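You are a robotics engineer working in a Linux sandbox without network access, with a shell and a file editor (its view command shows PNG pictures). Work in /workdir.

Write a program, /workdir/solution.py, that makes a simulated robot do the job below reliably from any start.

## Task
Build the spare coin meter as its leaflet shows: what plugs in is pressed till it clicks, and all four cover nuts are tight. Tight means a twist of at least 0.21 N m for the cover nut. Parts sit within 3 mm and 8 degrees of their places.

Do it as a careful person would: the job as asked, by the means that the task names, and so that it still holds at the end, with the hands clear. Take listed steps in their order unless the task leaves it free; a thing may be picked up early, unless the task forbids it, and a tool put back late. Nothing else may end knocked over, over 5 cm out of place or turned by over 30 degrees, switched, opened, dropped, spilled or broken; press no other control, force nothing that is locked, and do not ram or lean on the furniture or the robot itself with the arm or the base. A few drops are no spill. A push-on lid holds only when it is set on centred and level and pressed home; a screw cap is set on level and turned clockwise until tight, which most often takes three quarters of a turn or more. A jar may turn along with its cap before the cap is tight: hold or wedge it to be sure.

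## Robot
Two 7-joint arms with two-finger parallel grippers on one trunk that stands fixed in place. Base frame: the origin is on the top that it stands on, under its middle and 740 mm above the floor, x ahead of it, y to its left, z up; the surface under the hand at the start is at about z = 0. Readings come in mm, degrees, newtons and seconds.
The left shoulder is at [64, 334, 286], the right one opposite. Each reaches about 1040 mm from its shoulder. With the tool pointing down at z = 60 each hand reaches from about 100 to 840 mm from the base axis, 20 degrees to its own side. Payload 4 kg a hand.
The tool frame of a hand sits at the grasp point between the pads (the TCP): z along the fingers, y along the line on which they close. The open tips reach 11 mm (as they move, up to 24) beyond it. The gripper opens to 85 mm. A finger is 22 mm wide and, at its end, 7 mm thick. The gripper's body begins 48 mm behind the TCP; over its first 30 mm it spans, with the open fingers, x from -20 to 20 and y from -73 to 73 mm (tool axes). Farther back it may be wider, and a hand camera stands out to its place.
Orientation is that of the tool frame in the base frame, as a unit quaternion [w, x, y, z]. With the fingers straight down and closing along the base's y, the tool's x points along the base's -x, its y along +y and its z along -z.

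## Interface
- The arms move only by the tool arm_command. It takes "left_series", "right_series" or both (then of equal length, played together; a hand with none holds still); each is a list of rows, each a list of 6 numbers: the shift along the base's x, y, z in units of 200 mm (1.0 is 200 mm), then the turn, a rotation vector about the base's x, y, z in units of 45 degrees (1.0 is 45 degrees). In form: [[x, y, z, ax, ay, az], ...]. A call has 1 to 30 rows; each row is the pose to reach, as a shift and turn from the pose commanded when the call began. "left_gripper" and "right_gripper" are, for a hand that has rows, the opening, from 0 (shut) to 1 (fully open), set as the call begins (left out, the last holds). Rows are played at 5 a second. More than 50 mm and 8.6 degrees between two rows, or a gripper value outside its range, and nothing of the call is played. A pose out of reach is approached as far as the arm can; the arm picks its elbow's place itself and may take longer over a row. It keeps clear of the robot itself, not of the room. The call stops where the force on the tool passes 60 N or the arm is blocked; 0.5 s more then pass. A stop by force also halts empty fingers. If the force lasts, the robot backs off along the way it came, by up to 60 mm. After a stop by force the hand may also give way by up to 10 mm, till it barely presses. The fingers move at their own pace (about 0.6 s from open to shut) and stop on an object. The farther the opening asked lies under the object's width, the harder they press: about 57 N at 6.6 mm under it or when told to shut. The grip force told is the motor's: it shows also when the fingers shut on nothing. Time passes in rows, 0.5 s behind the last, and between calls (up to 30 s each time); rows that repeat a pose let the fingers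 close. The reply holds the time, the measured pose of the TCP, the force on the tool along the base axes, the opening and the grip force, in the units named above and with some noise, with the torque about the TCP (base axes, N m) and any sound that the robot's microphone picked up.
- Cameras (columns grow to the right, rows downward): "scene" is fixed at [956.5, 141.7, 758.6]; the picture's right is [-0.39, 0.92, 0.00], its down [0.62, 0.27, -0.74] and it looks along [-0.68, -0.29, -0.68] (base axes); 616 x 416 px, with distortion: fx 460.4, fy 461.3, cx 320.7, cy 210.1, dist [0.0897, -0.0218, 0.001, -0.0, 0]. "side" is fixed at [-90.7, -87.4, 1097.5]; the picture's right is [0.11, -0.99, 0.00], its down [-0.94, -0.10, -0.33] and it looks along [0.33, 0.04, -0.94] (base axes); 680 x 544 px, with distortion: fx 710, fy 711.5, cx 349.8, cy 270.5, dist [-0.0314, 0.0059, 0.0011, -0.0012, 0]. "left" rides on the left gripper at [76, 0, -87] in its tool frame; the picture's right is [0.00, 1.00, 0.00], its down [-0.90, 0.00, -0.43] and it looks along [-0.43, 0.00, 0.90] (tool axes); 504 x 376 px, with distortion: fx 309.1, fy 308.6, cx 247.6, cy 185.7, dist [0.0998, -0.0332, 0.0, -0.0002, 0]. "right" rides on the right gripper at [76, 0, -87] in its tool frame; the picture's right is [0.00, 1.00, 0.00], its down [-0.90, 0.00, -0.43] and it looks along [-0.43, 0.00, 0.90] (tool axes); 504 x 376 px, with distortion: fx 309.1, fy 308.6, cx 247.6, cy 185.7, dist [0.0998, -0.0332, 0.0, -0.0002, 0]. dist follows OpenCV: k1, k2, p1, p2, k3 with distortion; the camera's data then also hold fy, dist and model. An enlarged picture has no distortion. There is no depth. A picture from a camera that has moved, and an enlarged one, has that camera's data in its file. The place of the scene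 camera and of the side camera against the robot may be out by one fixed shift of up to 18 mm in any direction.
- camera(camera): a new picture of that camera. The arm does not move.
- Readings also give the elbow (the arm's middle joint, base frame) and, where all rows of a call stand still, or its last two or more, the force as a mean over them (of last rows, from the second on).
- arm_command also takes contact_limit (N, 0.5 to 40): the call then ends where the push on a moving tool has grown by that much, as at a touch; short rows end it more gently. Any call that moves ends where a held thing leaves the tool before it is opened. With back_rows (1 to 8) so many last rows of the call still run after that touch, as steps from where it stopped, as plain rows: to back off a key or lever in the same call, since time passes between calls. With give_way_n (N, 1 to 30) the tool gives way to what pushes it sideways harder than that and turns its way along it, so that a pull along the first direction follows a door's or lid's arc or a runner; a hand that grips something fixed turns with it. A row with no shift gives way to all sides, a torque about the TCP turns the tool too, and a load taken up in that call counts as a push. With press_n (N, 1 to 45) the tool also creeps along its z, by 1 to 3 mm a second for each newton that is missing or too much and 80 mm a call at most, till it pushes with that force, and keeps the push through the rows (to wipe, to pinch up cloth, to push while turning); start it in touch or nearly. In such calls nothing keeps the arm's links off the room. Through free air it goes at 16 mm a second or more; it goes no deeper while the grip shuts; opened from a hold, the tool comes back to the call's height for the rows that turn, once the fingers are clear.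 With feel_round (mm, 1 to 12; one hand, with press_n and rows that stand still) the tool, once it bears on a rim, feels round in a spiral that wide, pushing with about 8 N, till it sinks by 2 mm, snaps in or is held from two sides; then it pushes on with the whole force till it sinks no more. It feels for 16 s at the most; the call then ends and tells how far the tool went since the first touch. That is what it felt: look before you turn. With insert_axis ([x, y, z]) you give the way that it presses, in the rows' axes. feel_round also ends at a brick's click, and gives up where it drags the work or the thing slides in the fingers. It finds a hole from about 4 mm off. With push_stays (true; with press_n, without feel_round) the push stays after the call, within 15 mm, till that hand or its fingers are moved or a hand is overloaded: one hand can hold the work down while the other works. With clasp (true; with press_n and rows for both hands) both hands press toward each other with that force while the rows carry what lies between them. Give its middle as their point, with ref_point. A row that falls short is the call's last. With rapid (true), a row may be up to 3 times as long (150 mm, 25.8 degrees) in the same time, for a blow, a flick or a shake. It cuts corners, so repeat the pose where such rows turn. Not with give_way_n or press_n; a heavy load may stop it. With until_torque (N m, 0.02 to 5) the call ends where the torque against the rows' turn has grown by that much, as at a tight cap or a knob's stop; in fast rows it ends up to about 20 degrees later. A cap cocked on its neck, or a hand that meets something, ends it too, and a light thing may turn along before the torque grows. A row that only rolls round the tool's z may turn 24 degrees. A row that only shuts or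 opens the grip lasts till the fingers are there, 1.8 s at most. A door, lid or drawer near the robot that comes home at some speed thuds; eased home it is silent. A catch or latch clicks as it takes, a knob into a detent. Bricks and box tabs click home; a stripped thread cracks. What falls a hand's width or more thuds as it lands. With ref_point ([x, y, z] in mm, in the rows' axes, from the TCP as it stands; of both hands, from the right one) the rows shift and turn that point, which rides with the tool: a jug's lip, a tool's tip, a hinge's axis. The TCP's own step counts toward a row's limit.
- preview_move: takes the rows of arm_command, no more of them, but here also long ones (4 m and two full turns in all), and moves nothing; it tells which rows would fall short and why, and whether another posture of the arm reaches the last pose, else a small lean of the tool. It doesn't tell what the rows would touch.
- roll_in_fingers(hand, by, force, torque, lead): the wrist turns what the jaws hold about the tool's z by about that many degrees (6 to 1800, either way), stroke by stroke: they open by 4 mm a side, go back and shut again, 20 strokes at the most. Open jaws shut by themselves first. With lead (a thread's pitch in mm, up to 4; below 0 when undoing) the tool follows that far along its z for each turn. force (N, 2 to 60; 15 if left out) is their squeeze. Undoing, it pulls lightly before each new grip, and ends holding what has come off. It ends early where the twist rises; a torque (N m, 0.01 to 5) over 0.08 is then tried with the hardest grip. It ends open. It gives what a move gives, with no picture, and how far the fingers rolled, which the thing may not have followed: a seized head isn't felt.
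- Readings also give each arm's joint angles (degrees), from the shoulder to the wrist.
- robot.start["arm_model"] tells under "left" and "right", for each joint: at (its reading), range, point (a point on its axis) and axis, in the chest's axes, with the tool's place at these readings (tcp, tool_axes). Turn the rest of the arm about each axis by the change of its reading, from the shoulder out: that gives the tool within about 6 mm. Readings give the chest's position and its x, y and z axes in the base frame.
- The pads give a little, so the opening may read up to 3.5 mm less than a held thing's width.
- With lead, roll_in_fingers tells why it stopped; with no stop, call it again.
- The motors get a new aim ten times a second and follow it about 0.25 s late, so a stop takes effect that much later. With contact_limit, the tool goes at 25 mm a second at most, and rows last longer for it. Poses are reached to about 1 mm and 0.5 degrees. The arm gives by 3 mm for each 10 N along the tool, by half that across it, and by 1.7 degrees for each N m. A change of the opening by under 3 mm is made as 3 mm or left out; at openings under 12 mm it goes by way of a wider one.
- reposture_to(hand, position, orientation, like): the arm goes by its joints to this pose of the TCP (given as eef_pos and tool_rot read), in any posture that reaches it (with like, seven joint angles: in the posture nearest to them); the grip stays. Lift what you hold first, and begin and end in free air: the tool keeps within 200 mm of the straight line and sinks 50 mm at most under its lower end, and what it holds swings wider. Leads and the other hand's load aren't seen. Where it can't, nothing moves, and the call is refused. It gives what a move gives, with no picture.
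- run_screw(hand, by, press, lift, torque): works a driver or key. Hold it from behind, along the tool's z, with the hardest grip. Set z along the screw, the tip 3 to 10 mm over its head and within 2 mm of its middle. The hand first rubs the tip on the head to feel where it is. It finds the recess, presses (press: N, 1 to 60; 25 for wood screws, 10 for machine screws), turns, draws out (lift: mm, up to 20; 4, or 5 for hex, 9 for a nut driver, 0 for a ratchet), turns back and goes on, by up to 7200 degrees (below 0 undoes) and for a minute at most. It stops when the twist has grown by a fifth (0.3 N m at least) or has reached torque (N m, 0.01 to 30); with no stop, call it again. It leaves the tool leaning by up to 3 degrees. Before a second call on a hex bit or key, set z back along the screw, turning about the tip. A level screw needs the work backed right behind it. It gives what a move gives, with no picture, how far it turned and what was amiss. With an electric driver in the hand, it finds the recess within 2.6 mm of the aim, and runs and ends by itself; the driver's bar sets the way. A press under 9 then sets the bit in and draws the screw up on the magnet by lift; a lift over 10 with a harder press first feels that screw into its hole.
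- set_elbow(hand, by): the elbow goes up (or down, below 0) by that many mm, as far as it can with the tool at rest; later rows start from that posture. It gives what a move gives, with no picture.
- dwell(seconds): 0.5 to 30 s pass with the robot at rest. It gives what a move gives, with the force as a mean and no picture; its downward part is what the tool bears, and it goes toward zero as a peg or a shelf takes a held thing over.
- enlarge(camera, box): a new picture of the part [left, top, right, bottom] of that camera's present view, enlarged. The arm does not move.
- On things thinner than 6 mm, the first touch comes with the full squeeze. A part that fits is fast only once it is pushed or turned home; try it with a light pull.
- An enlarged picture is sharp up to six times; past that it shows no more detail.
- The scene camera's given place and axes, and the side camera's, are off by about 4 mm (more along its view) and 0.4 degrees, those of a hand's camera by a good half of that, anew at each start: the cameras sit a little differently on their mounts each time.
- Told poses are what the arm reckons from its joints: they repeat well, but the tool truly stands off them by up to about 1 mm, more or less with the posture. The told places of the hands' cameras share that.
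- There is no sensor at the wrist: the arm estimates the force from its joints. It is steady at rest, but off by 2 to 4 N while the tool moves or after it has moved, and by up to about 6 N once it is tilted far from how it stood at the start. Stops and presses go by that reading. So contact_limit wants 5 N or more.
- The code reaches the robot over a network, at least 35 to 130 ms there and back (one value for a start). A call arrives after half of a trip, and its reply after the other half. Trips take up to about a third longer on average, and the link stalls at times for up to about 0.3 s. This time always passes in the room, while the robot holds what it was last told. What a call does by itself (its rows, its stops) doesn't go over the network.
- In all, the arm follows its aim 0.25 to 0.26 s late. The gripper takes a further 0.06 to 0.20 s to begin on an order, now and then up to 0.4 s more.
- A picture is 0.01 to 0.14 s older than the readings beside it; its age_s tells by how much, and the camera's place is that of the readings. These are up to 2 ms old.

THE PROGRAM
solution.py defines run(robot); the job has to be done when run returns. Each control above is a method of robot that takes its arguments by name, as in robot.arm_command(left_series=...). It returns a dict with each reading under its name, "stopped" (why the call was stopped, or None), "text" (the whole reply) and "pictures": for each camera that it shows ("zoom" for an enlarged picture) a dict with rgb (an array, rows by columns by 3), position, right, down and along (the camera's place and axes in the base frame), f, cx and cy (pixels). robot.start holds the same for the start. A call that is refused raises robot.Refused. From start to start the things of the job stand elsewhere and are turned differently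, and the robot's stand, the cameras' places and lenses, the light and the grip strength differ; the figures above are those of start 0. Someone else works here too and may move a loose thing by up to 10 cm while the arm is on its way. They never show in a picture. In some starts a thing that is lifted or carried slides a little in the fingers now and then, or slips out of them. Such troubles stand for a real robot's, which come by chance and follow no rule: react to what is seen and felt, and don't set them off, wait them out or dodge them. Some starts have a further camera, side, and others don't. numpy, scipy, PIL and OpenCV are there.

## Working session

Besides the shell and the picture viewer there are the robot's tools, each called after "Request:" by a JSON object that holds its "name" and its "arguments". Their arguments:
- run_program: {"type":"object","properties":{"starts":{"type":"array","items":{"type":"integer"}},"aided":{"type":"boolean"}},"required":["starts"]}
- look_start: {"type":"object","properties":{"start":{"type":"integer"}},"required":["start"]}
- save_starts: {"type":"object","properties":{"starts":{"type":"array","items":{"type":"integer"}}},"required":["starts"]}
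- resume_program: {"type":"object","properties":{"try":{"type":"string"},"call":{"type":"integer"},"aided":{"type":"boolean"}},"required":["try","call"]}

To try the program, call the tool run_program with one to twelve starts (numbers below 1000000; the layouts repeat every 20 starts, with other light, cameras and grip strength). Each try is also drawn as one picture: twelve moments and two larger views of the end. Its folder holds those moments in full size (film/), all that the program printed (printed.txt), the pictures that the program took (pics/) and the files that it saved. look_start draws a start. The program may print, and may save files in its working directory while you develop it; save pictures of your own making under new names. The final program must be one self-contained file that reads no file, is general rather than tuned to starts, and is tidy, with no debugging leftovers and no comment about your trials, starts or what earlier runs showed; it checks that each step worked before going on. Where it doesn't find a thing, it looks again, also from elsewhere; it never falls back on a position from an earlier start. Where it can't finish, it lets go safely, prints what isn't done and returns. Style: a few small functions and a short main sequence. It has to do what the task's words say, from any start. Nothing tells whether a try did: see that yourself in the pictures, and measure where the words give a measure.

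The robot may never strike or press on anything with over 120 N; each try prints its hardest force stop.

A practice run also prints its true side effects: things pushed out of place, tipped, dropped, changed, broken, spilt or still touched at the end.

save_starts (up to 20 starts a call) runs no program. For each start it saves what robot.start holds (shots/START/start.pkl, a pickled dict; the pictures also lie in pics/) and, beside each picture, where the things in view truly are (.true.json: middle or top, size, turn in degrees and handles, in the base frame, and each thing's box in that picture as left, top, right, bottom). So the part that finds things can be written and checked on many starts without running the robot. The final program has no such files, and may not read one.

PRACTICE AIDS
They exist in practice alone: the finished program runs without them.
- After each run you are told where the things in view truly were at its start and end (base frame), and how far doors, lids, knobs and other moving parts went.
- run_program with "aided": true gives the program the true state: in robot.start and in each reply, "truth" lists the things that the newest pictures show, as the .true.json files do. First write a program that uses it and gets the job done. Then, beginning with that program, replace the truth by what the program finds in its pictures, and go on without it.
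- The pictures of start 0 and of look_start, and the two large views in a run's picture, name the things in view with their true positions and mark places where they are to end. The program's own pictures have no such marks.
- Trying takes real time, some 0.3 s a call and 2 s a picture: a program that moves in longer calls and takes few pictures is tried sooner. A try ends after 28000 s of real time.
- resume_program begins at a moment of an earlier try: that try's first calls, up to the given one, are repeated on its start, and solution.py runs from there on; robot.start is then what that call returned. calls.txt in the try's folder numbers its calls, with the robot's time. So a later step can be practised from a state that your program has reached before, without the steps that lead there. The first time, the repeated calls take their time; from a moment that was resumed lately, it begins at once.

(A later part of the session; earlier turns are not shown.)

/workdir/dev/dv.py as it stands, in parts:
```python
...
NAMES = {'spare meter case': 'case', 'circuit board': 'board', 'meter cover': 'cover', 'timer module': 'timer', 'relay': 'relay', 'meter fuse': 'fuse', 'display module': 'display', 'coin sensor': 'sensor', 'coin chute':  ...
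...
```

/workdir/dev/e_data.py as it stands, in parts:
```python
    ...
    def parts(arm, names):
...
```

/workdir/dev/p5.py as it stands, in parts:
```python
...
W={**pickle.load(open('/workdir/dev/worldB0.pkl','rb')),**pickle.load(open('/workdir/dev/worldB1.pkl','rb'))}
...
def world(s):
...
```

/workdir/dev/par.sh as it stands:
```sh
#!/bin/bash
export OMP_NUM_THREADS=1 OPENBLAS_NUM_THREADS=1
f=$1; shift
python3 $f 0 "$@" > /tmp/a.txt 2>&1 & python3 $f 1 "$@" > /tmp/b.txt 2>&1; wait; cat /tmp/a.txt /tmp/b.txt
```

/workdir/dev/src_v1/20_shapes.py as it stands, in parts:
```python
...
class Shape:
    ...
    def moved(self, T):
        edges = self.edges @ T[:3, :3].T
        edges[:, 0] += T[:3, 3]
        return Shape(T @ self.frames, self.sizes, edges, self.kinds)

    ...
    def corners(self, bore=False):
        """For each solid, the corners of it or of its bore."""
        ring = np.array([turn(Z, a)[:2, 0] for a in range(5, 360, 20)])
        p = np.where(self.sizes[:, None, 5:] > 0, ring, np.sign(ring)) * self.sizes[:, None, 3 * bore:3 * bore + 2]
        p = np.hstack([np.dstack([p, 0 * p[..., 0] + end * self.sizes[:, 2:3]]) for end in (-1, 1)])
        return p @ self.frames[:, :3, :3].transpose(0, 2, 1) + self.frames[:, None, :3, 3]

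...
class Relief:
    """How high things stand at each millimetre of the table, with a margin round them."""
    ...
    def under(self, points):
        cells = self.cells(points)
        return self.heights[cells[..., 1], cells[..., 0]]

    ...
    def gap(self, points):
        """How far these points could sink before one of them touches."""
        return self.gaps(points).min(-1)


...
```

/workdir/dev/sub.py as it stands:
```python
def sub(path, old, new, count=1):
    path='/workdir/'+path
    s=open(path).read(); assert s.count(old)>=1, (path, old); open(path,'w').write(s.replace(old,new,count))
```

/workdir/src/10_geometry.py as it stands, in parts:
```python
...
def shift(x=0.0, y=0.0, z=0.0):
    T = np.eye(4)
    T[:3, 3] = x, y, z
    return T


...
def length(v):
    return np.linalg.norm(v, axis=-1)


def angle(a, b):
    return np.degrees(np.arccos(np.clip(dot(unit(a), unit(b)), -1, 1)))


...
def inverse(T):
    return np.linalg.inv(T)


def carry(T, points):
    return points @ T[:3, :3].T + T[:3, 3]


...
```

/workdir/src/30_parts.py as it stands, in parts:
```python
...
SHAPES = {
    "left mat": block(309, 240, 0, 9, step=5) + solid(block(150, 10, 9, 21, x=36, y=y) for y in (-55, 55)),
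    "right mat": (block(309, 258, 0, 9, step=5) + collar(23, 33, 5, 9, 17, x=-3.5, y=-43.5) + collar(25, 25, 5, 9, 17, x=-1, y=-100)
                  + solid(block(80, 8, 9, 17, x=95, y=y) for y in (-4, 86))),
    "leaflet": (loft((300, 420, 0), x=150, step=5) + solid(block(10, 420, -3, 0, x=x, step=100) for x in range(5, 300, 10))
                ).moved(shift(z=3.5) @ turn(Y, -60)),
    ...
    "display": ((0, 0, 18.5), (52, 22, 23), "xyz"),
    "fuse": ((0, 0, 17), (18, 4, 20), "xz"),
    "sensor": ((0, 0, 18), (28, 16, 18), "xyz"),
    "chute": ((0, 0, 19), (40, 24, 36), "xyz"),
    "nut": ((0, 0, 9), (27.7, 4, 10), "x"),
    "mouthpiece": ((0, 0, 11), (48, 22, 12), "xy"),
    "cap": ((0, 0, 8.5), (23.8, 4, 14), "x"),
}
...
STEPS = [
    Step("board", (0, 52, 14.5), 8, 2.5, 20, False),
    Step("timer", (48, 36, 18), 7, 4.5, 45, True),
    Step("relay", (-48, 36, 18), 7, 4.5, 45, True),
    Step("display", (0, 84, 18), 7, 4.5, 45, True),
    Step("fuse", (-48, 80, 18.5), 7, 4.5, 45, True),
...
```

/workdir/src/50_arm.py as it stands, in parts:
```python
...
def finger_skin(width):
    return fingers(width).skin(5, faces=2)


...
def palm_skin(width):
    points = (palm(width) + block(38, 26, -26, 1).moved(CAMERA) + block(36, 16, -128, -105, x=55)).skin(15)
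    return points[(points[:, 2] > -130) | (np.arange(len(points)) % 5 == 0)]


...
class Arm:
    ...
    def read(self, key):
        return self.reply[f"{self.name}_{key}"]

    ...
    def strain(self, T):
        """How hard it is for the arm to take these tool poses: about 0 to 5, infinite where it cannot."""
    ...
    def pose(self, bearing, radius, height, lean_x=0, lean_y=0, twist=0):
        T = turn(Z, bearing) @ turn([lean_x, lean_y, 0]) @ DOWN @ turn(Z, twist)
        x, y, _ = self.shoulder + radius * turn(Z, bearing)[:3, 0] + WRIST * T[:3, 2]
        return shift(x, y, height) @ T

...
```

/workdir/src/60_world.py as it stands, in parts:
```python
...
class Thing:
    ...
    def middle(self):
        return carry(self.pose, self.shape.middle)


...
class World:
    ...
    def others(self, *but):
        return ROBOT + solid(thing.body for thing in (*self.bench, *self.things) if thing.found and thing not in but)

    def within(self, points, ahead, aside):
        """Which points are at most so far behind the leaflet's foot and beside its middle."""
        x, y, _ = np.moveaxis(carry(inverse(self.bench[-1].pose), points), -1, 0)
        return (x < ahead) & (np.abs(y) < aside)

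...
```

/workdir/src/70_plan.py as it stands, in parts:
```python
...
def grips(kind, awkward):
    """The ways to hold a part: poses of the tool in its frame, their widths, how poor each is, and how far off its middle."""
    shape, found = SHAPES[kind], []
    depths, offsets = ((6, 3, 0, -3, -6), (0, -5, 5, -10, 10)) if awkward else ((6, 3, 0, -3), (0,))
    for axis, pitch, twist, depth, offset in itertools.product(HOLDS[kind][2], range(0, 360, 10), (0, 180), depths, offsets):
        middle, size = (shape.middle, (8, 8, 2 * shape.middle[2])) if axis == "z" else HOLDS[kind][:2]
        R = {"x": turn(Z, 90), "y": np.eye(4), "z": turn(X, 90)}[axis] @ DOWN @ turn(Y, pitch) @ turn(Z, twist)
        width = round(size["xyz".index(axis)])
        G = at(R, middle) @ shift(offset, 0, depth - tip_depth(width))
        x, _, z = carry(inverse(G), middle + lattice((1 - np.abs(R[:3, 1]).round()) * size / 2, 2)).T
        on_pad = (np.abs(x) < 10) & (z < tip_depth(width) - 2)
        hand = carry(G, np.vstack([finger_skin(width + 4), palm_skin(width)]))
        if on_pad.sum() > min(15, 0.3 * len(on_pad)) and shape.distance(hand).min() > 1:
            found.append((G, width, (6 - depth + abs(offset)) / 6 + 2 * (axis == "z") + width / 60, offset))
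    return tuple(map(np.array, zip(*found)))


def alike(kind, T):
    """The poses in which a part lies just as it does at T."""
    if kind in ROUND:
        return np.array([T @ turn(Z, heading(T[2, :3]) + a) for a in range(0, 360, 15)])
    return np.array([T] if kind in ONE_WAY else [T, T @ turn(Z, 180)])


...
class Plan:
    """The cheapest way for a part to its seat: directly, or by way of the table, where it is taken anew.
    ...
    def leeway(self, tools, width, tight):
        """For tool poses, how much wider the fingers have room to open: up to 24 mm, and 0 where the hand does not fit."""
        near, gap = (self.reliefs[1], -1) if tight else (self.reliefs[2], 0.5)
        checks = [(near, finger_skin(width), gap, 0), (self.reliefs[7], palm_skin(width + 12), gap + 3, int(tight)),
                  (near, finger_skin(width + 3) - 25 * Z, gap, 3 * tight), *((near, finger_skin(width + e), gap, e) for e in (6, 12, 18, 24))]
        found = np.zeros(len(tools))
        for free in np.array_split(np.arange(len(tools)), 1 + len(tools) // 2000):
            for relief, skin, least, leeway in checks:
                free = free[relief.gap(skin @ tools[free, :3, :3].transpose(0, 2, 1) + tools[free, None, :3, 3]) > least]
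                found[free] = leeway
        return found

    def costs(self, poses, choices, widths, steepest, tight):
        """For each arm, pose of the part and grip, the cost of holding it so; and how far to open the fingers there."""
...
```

```bash
cd /workdir && cat dev/dv.py && cat dev/src_v1/70_plan.py | sed -n 1,40p && cat /tmp/a.txt /tmp/b.txt | cut -c1-420
```

```text
import sys,glob,pickle,time
for f in sorted(glob.glob('/workdir/src/*.py')):
    exec(compile(open(f).read(),f,'exec'))
np.set_printoptions(precision=2,suppress=True,linewidth=160)
def draw(view,shape,T,others=None,sc=1,col=(255,0,255),im=None):
    if im is None: im=cv2.resize((255*(view.rgb[:,:,::-1]/255.)**0.7).astype('u1'),None,fx=sc,fy=sc,interpolation=cv2.INTER_CUBIC)
    e=visible_edges(shape,T,view,others or Shape())
    p,t,_=e.moved(T).outline(view.eye)
    for u in view.project(p)[0]:
        u=(u+.5)*sc-.5
        cv2.circle(im,(int(round(u[0]*8)),int(round(u[1]*8))),8,col,-1,cv2.LINE_AA,3)
    return im
def grid(ims,nc):
    ims=list(ims); ims+=[ims[0]*0]*(-len(ims)%nc)
    return np.vstack([np.hstack(ims[i:i+nc]) for i in range(0,len(ims),nc)])
def rect(view,T,z,xr,yr,s,g=10):
    U,V=np.meshgrid(np.arange(xr[0],xr[1],1/s),np.arange(yr[1],yr[0],-1/s))
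    px=view.project(carry(T,np.stack([U,V,U*0+z],-1)))[0].astype('f4')
    im=cv2.remap(view.rgb,px,None,cv2.INTER_CUBIC)
    im=(255*(im/255.)**0.7).astype('u1')[:,:,::-1].copy()
    ov=im.copy()
    for u in range(int(np.ceil(xr[0]/g)*g),int(xr[1]),g): cv2.line(ov,(int((u-xr[0])*s),0),(int((u-xr[0])*s),5000),(0,255,255),1)
    for v in range(int(np.ceil(yr[0]/g)*g),int(yr[1]),g): cv2.line(ov,(0,int((yr[1]-v)*s)),(5000,int((yr[1]-v)*s)),(0,255,255),1)
    im=cv2.addWeighted(im,.75,ov,.25,0)
    for u in range(int(np.ceil(xr[0]/g/2)*g*2),int(xr[1]),2*g): cv2.putText(im,str(u),(int((u-xr[0])*s),12),0,.4,(0,0,255))
    for v in range(int(np.ceil(yr[0]/g/2)*g*2),int(yr[1]),2*g): cv2.putText(im,str(v),(0,int((yr[1]-v)*s)),0,.4,(0,0,255))
    return im
def fixed(p):
    K=np.array([[p['f'],0,p['cx']],[0,p['fy'],p['cy']],[0,0,1]]); K2=K.copy(); K2[1,1]=p['f']
    q=dict(p); q['rgb']=cv2.undistort(p['rgb'],K,p['dist'],None,K2)
    return View(q,np.eye(4),Shape())
NAMES = {'spare meter case': 'case', 'circuit board': 'board', 'meter cover': 'cover', 'timer module': 'timer', 'relay': 'relay', 'meter fuse': 'fuse', 'display module': 'display', 'coin sensor': 'sensor', 'coin chute': 'chute', 'token box': 'token box', 'cover nut': 'nut', 'coin mouthpiece': 'mouthpiece', 'start button cap': 'cap'}
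def mkview(p):
    if 'rgb' not in p: p=dict(p,rgb=cv2.imdecode(p['png'],1))
    told=np.vstack([np.transpose([p[key] for key in ("right", "down", "along", "position")]), (0, 0, 0, 1)])
    w=round(p['width'])
    v=View(p,told@p['mount'],(fingers(w)+palm(w)).moved(p['tool']),told@inverse(CAMERA)); v.hand=p['hand']
    return v
def load(s):
    f=sorted(glob.glob(f'/workdir/runs/*_start{s}/data.pkl'))[-1]
    truth,log=pickle.load(open(f,'rb'))
    D={}; M={**pickle.load(open('/workdir/dev/mounts0.pkl','rb')),**pickle.load(open('/workdir/dev/mounts1.pkl','rb'))}; mounts={h:M[s,h] for h in ('left','right')}
    for k,p in log: D.setdefault(k,[]).append(dict(p,mount=mounts[p['hand']]))
    return truth,D
def bgr(v,g=0.7): return (255*(v.rgb[:,:,::-1]/255.)**g).astype('u1')
STARTS=[60,41,42,43,44,45,46,67,48,49,50,51,52,53,54,55,56,57,58,59]
def unplain(o):
    if 'jpg' in o: return View(dict(o,rgb=cv2.imdecode(o['jpg'],1)),o['pose'],Shape(**o['blind']),o['tool'])
    return Shape(**{k:np.asarray(v,float) for k,v in o.items()})
def fits(run,pick=lambda r:True):
    out=[]
    with open(f'/workdir/runs/{run}/fits.pkl','rb') as f:
        try:
            while 1:
                r=pickle.load(f)
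                if pick(r): out.append(dict(r,run=run,shape=unplain(r['shape']),others=unplain(r['others']),views=[unplain(v) for v in r['views']]))
        except (EOFError,pickle.UnpicklingError): pass
    return out
def label(im,t): cv2.putText(im,t,(4,14),0,.5,(0,255,255),1,cv2.LINE_AA); return im


# ---------------------------------------------------------------- how to take hold of a part, and where to bring it

REGRIP = 6                                      # the cost of setting a part down on its way
STEEPEST = 62                                   # how far the tool may lean


@functools.cache
def grips(kind):
    """The ways to hold a part: poses of the tool in its frame, their widths, and how poor each is."""
    shape, found = SHAPES[kind], []
    for axis, pitch, twist, depth in itertools.product(HOLDS[kind][2], range(0, 360, 10), (0, 180), (6, 3, 0, -3)):
        middle, size = (shape.middle, (8, 8, 2 * shape.middle[2])) if axis == "z" else HOLDS[kind][:2]
        R = {"x": turn(Z, 90), "y": np.eye(4), "z": turn(X, 90)}[axis] @ DOWN @ turn(Y, pitch) @ turn(Z, twist)
        ahead, width = R[:3, 2], round(size["xyz".index(axis)])
        G = at(R, middle + ahead * (depth - tip_depth(width)))
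        hand = carry(G, np.vstack([finger_skin(width + 4), palm_skin(width)]))
        if depth + np.abs(ahead) @ size / 2 > 6 and shape.distance(hand).min() > 1:
            found.append((G, width, (6 - depth) / 6 + 2 * (axis == "z") + width / 60))
    return tuple(map(np.array, zip(*found)))


def alike(kind, T):
    """The poses in which a part lies just as it does at T."""
    if kind in ROUND:
        return np.array([T @ turn(Z, heading(T[2, :3]) + a) for a in range(0, 360, 15)])
    return np.array([T] if kind in ONE_WAY else [T, T @ turn(Z, 180)])


def free_spots(world, part, relief):
    """Flat places on the table with much room round them, rather near the part."""
    points = PLAN[::10, ::10].reshape(-1, 3)
    points = points[world.within(points, -40, 440) & (points[:, 0] > 100)]
    reach = part.shape.span / 2 + 2
    heights = relief.under(points[:, None] + lattice((reach, reach, 0), 4))
    room = cv2.distanceTransform(np.uint8(relief.heights < 12), cv2.DIST_L2, 5)[tuple(relief.cells(points).T[::-1])]
    worth = np.minimum(room, 100) - length(points - part.middle) / 10 - length(points - world.meter.middle) / 20
    worth[(np.ptp(heights, axis=1) > 0.5) | (heights.max(1) > 12)] = -np.inf
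    for _ in range(10):
0: boa R0 tim R8>50 R0 rel R20>20 R30>60 R0 dis L40>50 L0>[6] fus AWK !!NOGRIP sen R2>0 R40>50 R0 chu R0 tok R0 cov L0 nut R0 nut R1 nut L30>30 L0 nut L30>30 L0 mou L40[6](s3)>50 L0 cap R28>30 R0 [1.9 4.8]
2: boa R1 tim R20>20 R40>50 R50>40 R0 rel R60(s4)>30 R0 dis R41>40 R50>40 R0>[6] fus AWK R30>60 R0>[4]>(c7) sen L28(s3)>60 L0 chu R21 tok R0 cov L0 nut AWK L2>20 L0 nut R1 nut L1 nut AWK L30>30 R0 mou L0 cap L1 [1.8 5.5]
4: boa R1 tim L0 rel R0 dis R29>60 L0>[6] fus L20>20 L50>40 L0>[4]>(c6) sen R30>60 R0 chu R0 tok R1 cov L0 nut L1[6] nut R0 nut L20>20 L0 nut AWK L26>40 R0 mou L0 cap L0 [1.1 2.7]
6: boa L3 tim R5>20 L40>50 L0 rel R1>0 R30>60 R0 dis L30>60 L0>[6] fus AWK R0>0 L40>50 L0>[6] sen AWK R3>0 R40>50 R0 chu R0 tok R1 cov L0 nut R12>40 R60>30 R0 nut L21>20 L0 nut L20>20 L0 nut AWK !!NOGRIP mou L0 cap L1 [2.  9.8]
8: boa L1 tim R0 rel R1>0 L30>60 L0 dis R40>50 R0>[6] fus R31>60 R0>[4]>(c7) sen R1>0 L40>50 L0 chu R0 tok R1 cov L0 nut L0>0 R0 nut R1 nut AWK L31>30 L0 nut L22>20 L0 mou L8>50 L0 cap L1 [1.5 4.6]
10: boa L1 tim R30[6]>60 R0 rel R30>60 R0 dis R50>40 R0>[4]>(c7) fus R0>0 R30>60 R0>[4]>(c7) sen AWK R5[9]>10 R30>60 R0 chu R0 tok R2 cov L1 nut AWK L35>50 R0 nut R1 nut L21>20 L0 nut L15>10 L0 mou L0 cap R1 [1.7 7.1]
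12: boa L0 tim L1>0 L50>40 L0 rel L39>50 R0 dis R10>10 R50>40 R0>[6] fus AWK !!NOGRIP sen R10[6]>10 R40>50 R0 chu R0 tok R1 cov L0 nut AWK L14>50 R0 nut R1 nut AWK L40>40 R0 nut AWK L40>40 R0 mou L0 cap L0 [1.7 4.4]
14: boa R2 tim R10>10 R40>50 R0 rel R16>30 R40>50 R0 dis L30>60 L0>[6] fus R15[6]>0 R40>50 R0>[4]>(c7) sen R0 chu R0 tok R1 cov L0 nut L0 nut R1 nut L0 nut L20>20 L0 mou R1 cap L1 [1.5 4. ]
16: boa R1 tim R39>50 R0 rel R30>60 R0 dis R40>50 R0>[6] fus R31>60 L0>[4]>(c6) sen R2>0 R40>50 R0 chu R0 tok R2 cov L0 nut L0 nut R1 nut R20>20 R0 nut R15>30 R0 mou R25>50 R0 cap L1 [1.4 4.4]
18: boa R1 tim R29>60 R0 rel L34>50 L0 dis R48>40 R0>[6] fus AWK R20[6]>20 R30>60 R0>[4]>(c7) sen R4>10 R40>50 R0 chu R0 tok R0 cov L0 nut R1 nut R0 nut R1(s3) nut L21>20 L0 mou L0 cap L1 [1.4 4.1]
1: boa R1 tim R0 rel R0 dis L21>20 L40>50 L0>[6] fus R0>0 L30>60 L0>[4]>(c6) sen R1 chu R1 tok L1 cov L0 nut R1 nut R2 nut L20>20 L0 nut AWK !!NOGRIP mou L1 cap L2 [1.5 3.4]
3: boa L3 tim R0 rel R0 dis L30>60 L0>[4]>(c6) fus R0>[4]>(c7) sen R30>60 R0 chu R30>60 R0 tok L2 cov L1 nut L20>30 L60>30 L0 nut L21>20 L0 nut AWK L39>40 R0 nut L1 mou L0 cap L0 [1.3 3.3]
5: boa R0 tim R1[9]>0 L40>50 L0 rel R1>0 R50>40 R0 dis R20>20 R50>40 R0>[6] fus R40>50 R0>[4]>(c6) sen L29>60 L0 chu R0 tok R2 cov L0 nut R10>10 R0 nut R4 nut L22>20 L0 nut R1(s4) mou L8>50 R0 cap L1 [1.6 4.3]
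7: boa R10 tim L1 rel R30>60 L50>40 L0 dis R30>60 R0>[6] fus R30>60 R0>[4]>(c6) sen R31>60 R0 chu R0 tok R0 cov L1 nut L0 nut R0 nut L30>30 L0 nut L30>30 L0 mou R34>50 R0 cap L1 [1.5 6.1]
9: boa R0 tim L0 rel R29>60 L0 dis R0>[6] fus AWK R20[4]>20 L30>60 R0>[6] sen R31>60 R0 chu R0 tok R0 cov L1 nut L0 nut R1 nut L21>20 L0 nut R2>40 R60>30 R0 mou R18(s6)>60 R0 cap L1 [1.3 3.9]
11: boa R1 tim R10>10 L30>60 L0 rel L29>60 L0 dis L0>[6] fus R1>0 L30>60 L0(s3)>[4]>(c6) sen L34(s4)>60 R0 chu R0 tok R0 cov L0 nut L61(s5)>10 L0 nut R0 nut R0 nut R20>20 R0 mou L0 cap L0 [1.5 4.3]
13: boa R1 tim L0 rel R29>60 L0 dis R30>60 R0>[6] fus R41[9]>50 R0>[4]>(c6) sen R2>0 R40>50 R0 chu R0 tok R1 cov L0 nut AWK L32>50 L0 nut R1 nut R0 nut R20>20 R0 mou L0 cap L30>30 L0 [1.3 4.3]
15: boa R0 tim R40>50 R0 rel R30>60 R0 dis R50>40 R0>[6] fus R0>[4]>(c6) sen R31[6]>60 R0 chu R0 tok R0 cov L1 nut L1 nut R0 nut R0 nut L21>20 L0 mou L0 cap L1 [1.5 4.3]
17: boa R0 tim R30>60 R0 rel L30(s3)>60 L0 dis R40>50 R0>[6] fus R1>[4]>(c6) sen R1>0 R40>50 R0 chu R0 tok R1 cov L0 nut L0 nut R0 nut R1 nut R30>30 R0 mou R2 cap L1 [1.5 4.2]
19: boa L1 tim R1 rel R0[6]>0 L40>50 L0 dis L29>60 L0>[6] fus L32[6]>30 L30>60 L0>[4]>(c6) sen R1>0 L40>50 L0 chu R0 tok L1 cov L0 nut R0 nut L21>20 L0 nut L21>20 L0 nut L1 mou L1>20 L0 cap L1 [1.4 4.7]
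```

```bash
cd /workdir && cat > dev/q5.py <<'EOF'
import sys; sys.argv=['x']; __name__='q'
exec(open('/workdir/dev/p5.py').read())
for s in [41,46,44,56,59,52,60]:
    w=world(s); t=W[s][3]
    for part in w.parts:
        if part.kind in('nut','fuse'):
            x=min((x for x in t if NAMES[x['name']]==part.kind),key=lambda x:length(part.middle-x['centre']))
            rel=Relief(w.others(part),0)
            pts=carry(part.pose,part.shape.edges[:,0])
            print(s%20,part.kind,part.middle,'true',x['centre'],'tilt %.0f/%s'%(angle(part.pose[:3,2],Z),x['tilt']),'gap %.1f'%rel.gap(pts),'ground',rel.under(part.middle),'r %.0f'%length((part.middle-w.arms[1].shoulder)[:2]))
G,wd,poor,off=grips('nut',False)
for g,p in zip(G,poor):
    if angle(g[:3,2],-Z)<35 and g[0,0]>=-1e-6 and g[1,0]>0: print(round(angle(g[:3,2],-Z)),g[:3,3],p, 'tip z',carry(g,finger_skin(28))[:,2].min())
EOF
python3 dev/q5.py
```

```text
1 fuse [ 345.17 -261.08   16.  ] true [345.0, -262.0, 18.0] tilt 90/90 gap -2.0 ground 9.001421 r 656
1 nut [208.27 383.94  14.94] true [208.0, 384.0, 16.0] tilt 0/0 gap -1.0 ground 8.904671 r 158
1 nut [212.42 319.91  15.36] true [212.0, 320.0, 16.0] tilt 2/0 gap -0.8 ground 8.904671 r 153
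1 nut [193.03 269.96  14.86] true [193.0, 270.0, 16.0] tilt 1/0 gap -1.1 ground 8.904671 r 146
1 nut [ 39.26 410.9    6.25] true [39.0, 411.0, 7.0] tilt 1/0 gap -0.8 ground 0.0 r 84
6 fuse [395.54  26.48   7.98] true [394.0, 25.0, 9.0] tilt 90/90 gap -1.0 ground 0.0 r 452
6 nut [242.42 385.52  14.65] true [241.0, 386.0, 16.0] tilt 1/0 gap -1.4 ground 8.932897 r 191
6 nut [229.07 451.4   15.06] true [228.0, 451.0, 16.0] tilt 0/0 gap -0.9 ground 8.932897 r 208
6 nut [ 70.37 428.52   6.33] true [70.0, 428.0, 7.0] tilt 1/0 gap -0.7 ground 0.0 r 99
6 nut [203.64 318.53  10.67] true [202.0, 319.0, 12.0] tilt 45/44 gap -1.0 ground 0.0 r 144
4 fuse [ 478.62 -159.27    8.1 ] true [479.0, -159.0, 9.0] tilt 90/90 gap -0.9 ground 0.0 r 644
4 nut [212.22 167.85  14.98] true [212.0, 168.0, 16.0] tilt 0/0 gap -1.0 ground 8.948345 r 222
4 nut [390.38  74.22   6.29] true [390.0, 75.0, 7.0] tilt 1/0 gap -0.9 ground 0.0 r 418
4 nut [114.6  187.25   6.64] true [114.0, 187.0, 7.0] tilt 1/0 gap -0.4 ground 0.0 r 153
4 nut [197.26 302.48   7.69] true [197.0, 303.0, 9.0] tilt 14/15 gap -1.3 ground 0.0 r 140
16 fuse [ 279.8  -211.26   18.04] true [280.0, -210.0, 18.0] tilt 91/90 gap -0.0 ground 8.894902 r 584
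16 nut [242.73 178.71  14.82] true [243.0, 180.0, 16.0] tilt 1/0 gap -1.3 ground 8.942158 r 237
16 nut [232.66 100.9   14.97] true [233.0, 102.0, 16.0] tilt 0/0 gap -1.0 ground 8.942158 r 287
16 nut [221.37 341.95   7.27] true [221.0, 343.0, 9.0] tilt 15/15 gap -1.6 ground 0.0 r 162
16 nut [ 71.41 215.07   6.33] true [72.0, 216.0, 7.0] tilt 0/0 gap -0.7 ground 0.0 r 115
19 fuse [ 337.94 -140.21   16.72] true [339.0, -141.0, 18.0] tilt 88/90 gap -1.2 ground 8.769487 r 546
19 nut [282.33 564.23   5.59] true [282.0, 564.0, 7.0] tilt 1/0 gap -1.5 ground 0.0 r 323
19 nut [107.66 479.93   5.86] true [107.0, 480.0, 7.0] tilt 1/0 gap -1.2 ground 0.0 r 157
19 nut [205.1  324.67  15.69] true [205.0, 324.0, 16.0] tilt 0/0 gap -0.2 ground 8.899347 r 145
19 nut [223.98 376.19  14.79] true [224.0, 376.0, 16.0] tilt 1/0 gap -1.2 ground 8.899347 r 170
12 fuse [ 248. -121.    9.] true [248.0, -121.0, 9.0] tilt 90/90 gap -41.9 ground 0.0 r 489
12 nut [193.18 229.45  14.86] true [193.0, 230.0, 16.0] tilt 1/0 gap -1.2 ground 8.9558735 r 167
12 nut [ 61.13 250.79   6.12] true [61.0, 251.0, 7.0] tilt 0/0 gap -0.9 ground 0.0 r 79
12 nut [197.78 132.7   11.45] true [198.0, 133.0, 13.0] tilt 57/57 gap -4.6 ground 0.0 r 241
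12 nut [-11. 281.   7.] true [-11.0, 281.0, 7.0] tilt 0/0 gap -0.0 ground 0.0 r 86
0 fuse [ 254.42 -129.92    7.17] true [253.0, -129.0, 9.0] tilt 90/90 gap -3.6 ground 0.0 r 499
0 nut [ 72.11 229.92   6.68] true [72.0, 230.0, 7.0] tilt 0/0 gap -0.4 ground 0.0 r 101
0 nut [ -3.14 249.51   6.95] true [-4.0, 250.0, 7.0] tilt 0/0 gap -0.1 ground 0.0 r 102
0 nut [183.5  215.74  15.43] true [183.0, 216.0, 16.0] tilt 1/0 gap -0.6 ground 8.836645 r 168
0 nut [208.37 153.69  15.32] true [208.0, 154.0, 16.0] tilt 0/0 gap -0.6 ground 8.836645 r 230
0 [-0.    0.   27.12] 0.4666666666666667 tip z 2.9999999999999964
0 [-0.    0.   30.12] 0.9666666666666667 tip z 5.9999999999999964
10 [-0.   -3.15 26.85] 0.4666666666666667 tip z 1.181023527590515
10 [-0.   -3.67 29.8 ] 0.9666666666666667 tip z 4.1354467866271385
20 [-0.   -6.2  26.03] 0.4666666666666667 tip z -0.4003773012978087
20 [-0.   -7.22 28.85] 0.9666666666666667 tip z 2.418700561059918
30 [-0.   -9.06 24.69] 0.4666666666666667 tip z -1.696152422706632
30 [ -0.   -10.56  27.29] 0.9666666666666667 tip z 0.901923788646684
30 [ 0.    9.06 24.69] 0.4666666666666667 tip z -1.6961524227066391
30 [ 0.   10.56 27.29] 0.9666666666666667 tip z 0.9019237886466769
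20 [-0.    6.2  26.03] 0.4666666666666667 tip z -0.4003773012978087
20 [-0.    7.22 28.85] 0.9666666666666667 tip z 2.418700561059918
10 [-0.    3.15 26.85] 0.4666666666666667 tip z 1.181023527590515
10 [-0.    3.67 29.8 ] 0.9666666666666667 tip z 4.1354467866271385
```

```bash
cd /workdir && cat > dev/q5.py <<'EOF'
import sys; sys.argv=['x']; __name__='q'
exec(open('/workdir/dev/p5.py').read())
def why(s,kind,near):
    w=world(s); part=min((p for p in w.parts if p.kind==kind),key=lambda p:length(p.middle[:2]-near))
    step=[x for x in STEPS if x.kind==kind][0]
    for st in STEPS:
        if st.kind==kind: break
        p=next(p for p in w.parts if p.kind==st.kind); w.parts.remove(p); w.meter.shape+=p.shape.moved(shift(*st.seat))
    p=Plan(w,part,step,True)
    print(s%20,kind,part.middle,'cost',p.cost,'values',np.sort(p.values)[:3])
    ch,wd,poor,off=grips(kind,True); poses=alike(kind,part.pose)
    T=(poses[:,None]@ch[None]).reshape(-1,4,4); W_=np.tile(wd,len(poses)); O=np.tile(off,len(poses)); lean=angle(T[:,:3,2],-Z); k=lean<80; T=T[k]; W_=W_[k]; O=O[k]; lean=lean[k]
    st=np.min([a.strain(T) for a in w.arms],0)
    fg=np.array([p.reliefs[1].gap(carry(t,finger_skin(x))) for t,x in zip(T,W_)])
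    pg=np.array([p.reliefs[7].gap(carry(t,palm_skin(x+12))) for t,x in zip(T,W_)])
    print(' n',len(T),'reach',(st<np.inf).sum(),'fing',(fg>-1).sum(),'palm',(pg>2).sum(),'reach&fing',((st<np.inf)&(fg>-1)).sum(),'reach&palm',((st<np.inf)&(pg>2)).sum())
    sc=np.where(st<np.inf,np.minimum(fg+1,pg-2),-99)
    for i in np.argsort(-sc)[:5]: print('  lean %.0f w %d off %d strain %.1f fg %.1f pg %.1f'%(lean[i],W_[i],O[i],st[i],fg[i],pg[i]),T[i,:3,2],T[i,:3,1])
    return w,part
why(41,'nut',(39,411)); why(46,'nut',(70,428)); 
for s in (60,52):
    w,part=why(s,'fuse',(0,0))
    print(inverse(w.meter.pose)@part.pose, [ (b.kind,carry(inverse(b.pose),part.middle)) for b in w.bench])
EOF
python3 dev/q5.py
```

```text
1 nut [ 39.26 410.9    6.25] cost inf values [inf inf inf]
 n 6754 reach 1948 fing 3200 palm 886 reach&fing 500 reach&palm 228
  lean 51 w 28 off -10 strain 0.6 fg 5.6 pg 12.4 [ 0.63 -0.45 -0.63] [0.58 0.81 0.  ]
  lean 51 w 28 off -10 strain 0.6 fg 5.6 pg 12.4 [ 0.63 -0.45 -0.63] [ 0.58  0.81 -0.  ]
  lean 51 w 28 off -10 strain 0.4 fg 5.5 pg 12.4 [ 0.49 -0.6  -0.64] [0.77 0.63 0.  ]
  lean 51 w 28 off -10 strain 0.4 fg 5.5 pg 12.4 [ 0.49 -0.6  -0.64] [0.77 0.63 0.  ]
  lean 51 w 28 off -10 strain 0.2 fg 5.5 pg 12.5 [ 0.32 -0.7  -0.64] [0.91 0.41 0.01]
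6 nut [ 70.37 428.52   6.33] cost inf values [inf inf inf]
 n 6754 reach 2282 fing 3810 palm 1432 reach&fing 1026 reach&palm 524
  lean 61 w 28 off 10 strain 4.4 fg 5.9 pg 17.8 [-0.85 -0.21 -0.49] [-0.24  0.97 -0.  ]
  lean 61 w 28 off 10 strain 4.4 fg 5.9 pg 17.8 [-0.85 -0.21 -0.49] [-0.24  0.97 -0.  ]
  lean 60 w 28 off 10 strain 5.0 fg 5.8 pg 22.1 [ 0.83 -0.24 -0.51] [-0.28 -0.96  0.01]
  lean 60 w 28 off 10 strain 5.0 fg 5.8 pg 22.1 [ 0.83 -0.24 -0.51] [-0.28 -0.96  0.01]
  lean 60 w 28 off 10 strain 4.8 fg 5.8 pg 21.8 [ 0.74 -0.45 -0.5 ] [-0.52 -0.86  0.01]
0 fuse [ 254.42 -129.92    7.17] cost inf values [14.35 14.35 14.36]
 n 6424 reach 3858 fing 0 palm 164 reach&fing 0 reach&palm 160
  lean 0 w 18 off -10 strain 0.9 fg -4.7 pg -2.2 [ 0. -0. -1.] [0.29 0.96 0.  ]
  lean 0 w 18 off 10 strain 0.4 fg -4.7 pg -2.2 [ 0. -0. -1.] [-0.29 -0.96 -0.  ]
  lean 0 w 18 off 10 strain 0.4 fg -4.7 pg -2.2 [ 0. -0. -1.] [-0.29 -0.96 -0.  ]
  lean 0 w 18 off -10 strain 0.9 fg -4.7 pg -2.2 [ 0. -0. -1.] [0.29 0.96 0.  ]
  lean 0 w 18 off 5 strain 0.5 fg -4.7 pg -2.2 [ 0. -0. -1.] [-0.29 -0.96 -0.  ]
[[ -0.02  -0.95  -0.31 133.67]
 [  0.     0.31  -0.95 -44.99]
 [  1.    -0.02  -0.     7.07]
 [  0.     0.     0.     1.  ]] [('left mat', array([ -60.66, -387.8 ,    7.33])), ('right mat', array([-61.98, 139.11,   7.29])), ('leaflet', array([-228.83, -130.59,    7.19]))]
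12 fuse [ 248. -121.    9.] cost inf values [13.92 13.92 14.07]
 n 6424 reach 3960 fing 0 palm 246 reach&fing 0 reach&palm 32
  lean 60 w 18 off 10 strain 2.2 fg -27.4 pg -25.8 [-0.18  0.85 -0.5 ] [-0.1   0.49  0.87]
  lean 60 w 18 off -10 strain 1.0 fg -27.4 pg -25.8 [-0.18  0.85 -0.5 ] [ 0.1  -0.49 -0.87]
  lean 60 w 18 off -10 strain 1.0 fg -27.4 pg -25.8 [-0.18  0.85 -0.5 ] [ 0.1  -0.49 -0.87]
  lean 60 w 18 off 10 strain 2.2 fg -27.4 pg -25.8 [-0.18  0.85 -0.5 ] [-0.1   0.49  0.87]
  lean 48 w 18 off -10 strain 5.0 fg -32.7 pg -15.1 [ 0.2   0.72 -0.66] [ 0.15 -0.69 -0.71]
[[ -0.04   0.2    0.98  73.32]
 [  0.21  -0.96   0.2  117.24]
 [  0.98   0.21  -0.     9.21]
 [  0.     0.     0.     1.  ]] [('left mat', array([ -72.46, -378.94,    9.04])), ('right mat', array([-67.75, 149.42,   9.12])), ('leaflet', array([-235.84, -120.64,    8.96]))]
```

```bash
cd /workdir && cat > /tmp/ed.py <<'EOF'
exec(open('/workdir/dev/sub.py').read())
sub('src/70_plan.py','''    shape, found = SHAPES[kind], []
''','''    shape, found, height = SHAPES[kind], [], SHAPES[kind].corners()[..., 2].max()
''')
sub('src/70_plan.py','''(shape.middle, (8, 8, 2 * shape.middle[2])) if axis''','''(Z * height / 2, (8, 8, height)) if axis''')
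sub('src/70_plan.py','''    points = points[world.within(points, -40, 440) & (points[:, 0] > 100)]
''','''    points = points[world.within(points, -40, 440) & (points[:, 0] > 100) & (length(np.abs(points) - (60, 330, 0)) > 220)]
''')
EOF
python3 /tmp/ed.py; python3 dev/q5.py | grep -v '^\[\|^ \['; (dev/par.sh dev/p5.py 10 > /tmp/p5.txt 2>&1 &)
```

```text
1 nut [ 39.26 410.9    6.25] cost inf values [inf inf inf]
 n 6754 reach 1948 fing 3200 palm 886 reach&fing 500 reach&palm 228
  lean 51 w 28 off -10 strain 0.6 fg 5.6 pg 12.4 [ 0.63 -0.45 -0.63] [0.58 0.81 0.  ]
  lean 51 w 28 off -10 strain 0.6 fg 5.6 pg 12.4 [ 0.63 -0.45 -0.63] [ 0.58  0.81 -0.  ]
  lean 51 w 28 off -10 strain 0.4 fg 5.5 pg 12.4 [ 0.49 -0.6  -0.64] [0.77 0.63 0.  ]
  lean 51 w 28 off -10 strain 0.4 fg 5.5 pg 12.4 [ 0.49 -0.6  -0.64] [0.77 0.63 0.  ]
  lean 51 w 28 off -10 strain 0.2 fg 5.5 pg 12.5 [ 0.32 -0.7  -0.64] [0.91 0.41 0.01]
6 nut [ 70.37 428.52   6.33] cost 17.546142532138266 values [10.81 10.81 10.83]
 n 6754 reach 2282 fing 3810 palm 1432 reach&fing 1026 reach&palm 524
  lean 61 w 28 off 10 strain 4.4 fg 5.9 pg 17.8 [-0.85 -0.21 -0.49] [-0.24  0.97 -0.  ]
  lean 61 w 28 off 10 strain 4.4 fg 5.9 pg 17.8 [-0.85 -0.21 -0.49] [-0.24  0.97 -0.  ]
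  lean 60 w 28 off 10 strain 5.0 fg 5.8 pg 22.1 [ 0.83 -0.24 -0.51] [-0.28 -0.96  0.01]
  lean 60 w 28 off 10 strain 5.0 fg 5.8 pg 22.1 [ 0.83 -0.24 -0.51] [-0.28 -0.96  0.01]
  lean 60 w 28 off 10 strain 4.8 fg 5.8 pg 21.8 [ 0.74 -0.45 -0.5 ] [-0.52 -0.86  0.01]
0 fuse [ 254.42 -129.92    7.17] cost inf values [14.26 14.26 14.26]
 n 12868 reach 9054 fing 442 palm 164 reach&fing 326 reach&palm 160
  lean 0 w 27 off 5 strain 0.6 fg -4.7 pg -1.7 [ 0. -0. -1.] [-0.96  0.29 -0.  ]
  lean 0 w 27 off -5 strain 0.5 fg -4.7 pg -1.7 [ 0. -0. -1.] [ 0.96 -0.29  0.  ]
  lean 0 w 27 off 5 strain 0.6 fg -4.7 pg -1.7 [ 0. -0. -1.] [-0.96  0.29 -0.  ]
  lean 0 w 27 off -5 strain 0.5 fg -4.7 pg -1.7 [ 0. -0. -1.] [ 0.96 -0.29  0.  ]
  lean 0 w 27 off 5 strain 0.6 fg -4.7 pg -1.7 [ 0. -0. -1.] [-0.96  0.29 -0.  ]
12 fuse [ 248. -121.    9.] cost inf values [13.88 13.88 13.92]
 n 12868 reach 9356 fing 0 palm 296 reach&fing 0 reach&palm 57
  lean 0 w 27 off 10 strain 0.5 fg -2.9 pg 0.5 [-0. -0. -1.] [-0.98 -0.21  0.  ]
  lean 0 w 27 off -10 strain 0.6 fg -2.9 pg 0.5 [-0. -0. -1.] [ 0.98  0.21 -0.  ]
  lean 0 w 27 off -10 strain 0.6 fg -2.9 pg 0.5 [-0. -0. -1.] [ 0.98  0.21 -0.  ]
  lean 0 w 27 off 10 strain 0.5 fg -2.9 pg 0.5 [-0. -0. -1.] [-0.98 -0.21  0.  ]
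  lean 5 w 27 off -10 strain 0.3 fg -1.4 pg -0.2 [ 0.02 -0.09 -1.  ] [ 0.98  0.21 -0.  ]
```

```bash
cd /workdir && pkill -f p5.py; cat > /tmp/ed.py <<'EOF'
exec(open('/workdir/dev/sub.py').read())
sub('src/70_plan.py','min(15, 0.3 * len(on_pad))','min(15, 0.15 * len(on_pad))')
sub('src/30_parts.py','(18, 4, 20)','(18, 1, 20)')
sub('src/30_parts.py','(27.7, 4, 10)','(27.7, 1, 10)')
sub('src/30_parts.py','(23.8, 4, 14)','(23.8, 1, 14)')
EOF
python3 /tmp/ed.py; cat >> dev/q5.py <<'EOF'
w,part=why(41,'nut',(39,411))
p=Plan(w,part,STEPS[9],True); print(p.places[::12,:3,3]); print(w.meter.pose)
ch,wd,poor,off=grips('nut',True)
print(p.costs(w.meter.pose@p.seats,ch,wd,8,True)[0].min((1,2)), p.costs(p.places,ch,wd,8,True)[0].min(2)[:,::12])
EOF
python3 dev/q5.py
```

```text
1 nut [ 39.26 410.9    6.25] cost inf values [inf inf inf]
 n 9272 reach 2549 fing 4864 palm 1309 reach&fing 706 reach&palm 354
  lean 41 w 28 off -10 strain 0.8 fg 7.6 pg 36.6 [ 0.53 -0.38 -0.76] [0.58 0.81 0.  ]
  lean 41 w 28 off -10 strain 0.8 fg 7.6 pg 36.6 [ 0.53 -0.38 -0.76] [ 0.58  0.81 -0.  ]
  lean 41 w 28 off -10 strain 0.3 fg 7.5 pg 36.6 [ 0.41 -0.5  -0.76] [0.77 0.63 0.  ]
  lean 41 w 28 off -10 strain 0.3 fg 7.5 pg 36.6 [ 0.41 -0.5  -0.76] [0.77 0.63 0.  ]
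  lean 41 w 28 off -10 strain 0.2 fg 7.5 pg 36.7 [ 0.27 -0.59 -0.76] [0.91 0.41 0.01]
6 nut [ 70.37 428.52   6.33] cost 16.782935913792443 values [10.81 10.81 10.83]
 n 9272 reach 3042 fing 5800 palm 2093 reach&fing 1494 reach&palm 783
  lean 41 w 28 off 10 strain 4.5 fg 7.7 pg 37.3 [-0.57 -0.31 -0.76] [-0.48  0.88 -0.  ]
  lean 41 w 28 off -10 strain 0.5 fg 7.7 pg 36.7 [-0.57 -0.31 -0.76] [ 0.48 -0.88  0.  ]
  lean 41 w 28 off 10 strain 4.5 fg 7.7 pg 37.3 [-0.57 -0.31 -0.76] [-0.48  0.88  0.  ]
  lean 41 w 28 off -10 strain 0.5 fg 7.7 pg 36.7 [-0.57 -0.31 -0.76] [ 0.48 -0.88 -0.  ]
  lean 30 w 28 off -10 strain 1.8 fg 7.7 pg 42.2 [-0.15 -0.48 -0.86] [ 0.96 -0.28 -0.01]
0 fuse [ 254.42 -129.92    7.17] cost inf values [14.26 14.26 14.26]
 n 18564 reach 13155 fing 998 palm 200 reach&fing 760 reach&palm 192
  lean 0 w 27 off -5 strain 0.5 fg -1.7 pg 1.3 [ 0. -0. -1.] [ 0.96 -0.29  0.  ]
  lean 0 w 27 off -10 strain 0.7 fg -1.7 pg 1.3 [ 0. -0. -1.] [ 0.96 -0.29  0.  ]
  lean 0 w 27 off 10 strain 0.6 fg -1.7 pg 1.3 [ 0. -0. -1.] [-0.96  0.29 -0.  ]
  lean 0 w 27 off 5 strain 0.6 fg -1.7 pg 1.3 [ 0. -0. -1.] [-0.96  0.29 -0.  ]
  lean 0 w 27 off 5 strain 0.6 fg -1.7 pg 1.3 [ 0. -0. -1.] [-0.96  0.29 -0.  ]
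[[ -0.02  -0.95  -0.31 133.67]
 [  0.     0.31  -0.95 -44.99]
 [  1.    -0.02  -0.     7.07]
 [  0.     0.     0.     1.  ]] [('left mat', array([ -60.66, -387.8 ,    7.33])), ('right mat', array([-61.98, 139.11,   7.29])), ('leaflet', array([-228.83, -130.59,    7.19]))]
12 fuse [ 248. -121.    9.] cost 39.561493480158674 values [13.88 13.88 13.92]
 n 18564 reach 13644 fing 48 palm 942 reach&fing 48 reach&palm 450
  lean 0 w 27 off 10 strain 0.5 fg 0.1 pg 3.5 [-0. -0. -1.] [-0.98 -0.21  0.  ]
  lean 0 w 27 off -10 strain 0.6 fg 0.1 pg 3.5 [-0. -0. -1.] [ 0.98  0.21 -0.  ]
  lean 0 w 27 off 10 strain 0.5 fg 0.1 pg 3.5 [-0. -0. -1.] [-0.98 -0.21  0.  ]
  lean 0 w 27 off -10 strain 0.6 fg 0.1 pg 3.5 [-0. -0. -1.] [ 0.98  0.21 -0.  ]
  lean 0 w 27 off 10 strain 0.5 fg 0.1 pg 3.5 [-0. -0. -1.] [-0.98 -0.21  0.  ]
[[ -0.04   0.2    0.98  73.32]
 [  0.21  -0.96   0.2  117.24]
 [  0.98   0.21  -0.     9.21]
 [  0.     0.     0.     1.  ]] [('left mat', array([ -72.46, -378.94,    9.04])), ('right mat', array([-67.75, 149.42,   9.12])), ('leaflet', array([-235.84, -120.64,    8.96]))]
1 nut [ 39.26 410.9    6.25] cost inf values [inf inf inf]
 n 9272 reach 2549 fing 4864 palm 1309 reach&fing 706 reach&palm 354
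  lean 41 w 28 off -10 strain 0.8 fg 7.6 pg 36.6 [ 0.53 -0.38 -0.76] [0.58 0.81 0.  ]
  lean 41 w 28 off -10 strain 0.8 fg 7.6 pg 36.6 [ 0.53 -0.38 -0.76] [ 0.58  0.81 -0.  ]
  lean 41 w 28 off -10 strain 0.3 fg 7.5 pg 36.6 [ 0.41 -0.5  -0.76] [0.77 0.63 0.  ]
  lean 41 w 28 off -10 strain 0.3 fg 7.5 pg 36.6 [ 0.41 -0.5  -0.76] [0.77 0.63 0.  ]
  lean 41 w 28 off -10 strain 0.2 fg 7.5 pg 36.7 [ 0.27 -0.59 -0.76] [0.91 0.41 0.01]
[[ 39.32 410.86  -0.75]
 [165.   525.     0.  ]
 [240.   525.     0.  ]
 [315.   525.     0.  ]
 [390.   525.     0.  ]]
[[ -0.03   1.    -0.   316.09]
 [ -1.    -0.03   0.   106.93]
 [  0.     0.     1.     0.01]
 [  0.     0.     0.     1.  ]]
[1.61  inf] [[ inf  inf  inf  inf  inf]
 [ inf  inf 1.56 1.19 1.3 ]]
```

```bash
cd /workdir && cat > /tmp/ed.py <<'EOF'
exec(open('/workdir/dev/sub.py').read())
sub('src/70_plan.py','''        checks = [(near, finger_skin(width), gap, 0), (self.reliefs[7], palm_skin(width + 12), gap + 3, int(tight)),
''','''        checks = [(near, finger_skin(width), gap - 1.5 * tight, 0), (self.reliefs[7], palm_skin(width + 12), 3 - 2 * tight, int(tight)),
''')
sub('src/70_plan.py','''    """Flat places on the table with much room round them, rather near the part."""''','''    """Flat places on the table with much room round them, rather near the part and in reach of both arms."""''')
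sub('src/70_plan.py','''    worth[(np.ptp''','''    worth -= 50 * (length(np.abs(points) - (60, -330, 0)) > 670)
    worth[(np.ptp''')
EOF
python3 /tmp/ed.py; python3 dev/q5.py | grep cost; (dev/par.sh dev/p5.py 10 > /tmp/p5.txt 2>&1 &) ; cat dev/mkstate.py; grep -h "fingers rolled" -r runs/024*/printed.txt | head -2; ls runs | tail -5
```

```text
1 nut [ 39.26 410.9    6.25] cost 14.87507651718364 values [9.24 9.24 9.27]
6 nut [ 70.37 428.52   6.33] cost 14.857896212807738 values [9.44 9.44 9.46]
0 fuse [ 254.42 -129.92    7.17] cost 39.119193821211084 values [14.26 14.26 14.26]
12 fuse [ 248. -121.    9.] cost 39.561493480158674 values [13.88 13.88 13.92]
1 nut [ 39.26 410.9    6.25] cost 14.87507651718364 values [9.24 9.24 9.27]
# usage: mkstate.py RUN index_or_call  -> writes dev/e_opt.py with STATE; prints call
import sys,pickle,base64
run=sys.argv[1]; S=[]
with open(f'/workdir/runs/{run}/states.pkl','rb') as f:
    try:
        while 1: S.append(pickle.load(f))
    except EOFError: pass
if len(sys.argv)<3: print([(s['calls'],15-s['steps']) for s in S]); sys.exit()
s=[s for s in S if s['calls']==int(sys.argv[2])][0]
import zlib
open('/workdir/dev/e_opt.py','w').write(f"import base64,zlib\nSTATE=pickle.loads(zlib.decompress(base64.b64decode({base64.b64encode(zlib.compress(pickle.dumps(s)))!r})))\n"+'\n'.join(sys.argv[3:])+'\n')
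[  1405 c1009 r1724]     roll r {'by': 1800} [220.3 195.6  83.2] F [-0.4, 1.4, 1.1] w 42.4 0.0 ['fingers rolled: 910.0', 'strokes: 6']
[  1465 c1010 r1835]     roll r {'by': 1800} [219.8 196.2  80.4] F [0.4, 1.3, 0.1] w 41.6 0.1 ['fingers rolled: 720.0', 'strokes: 5']
021_start1
022_start1
023_start1
024_start1
024_start3
```

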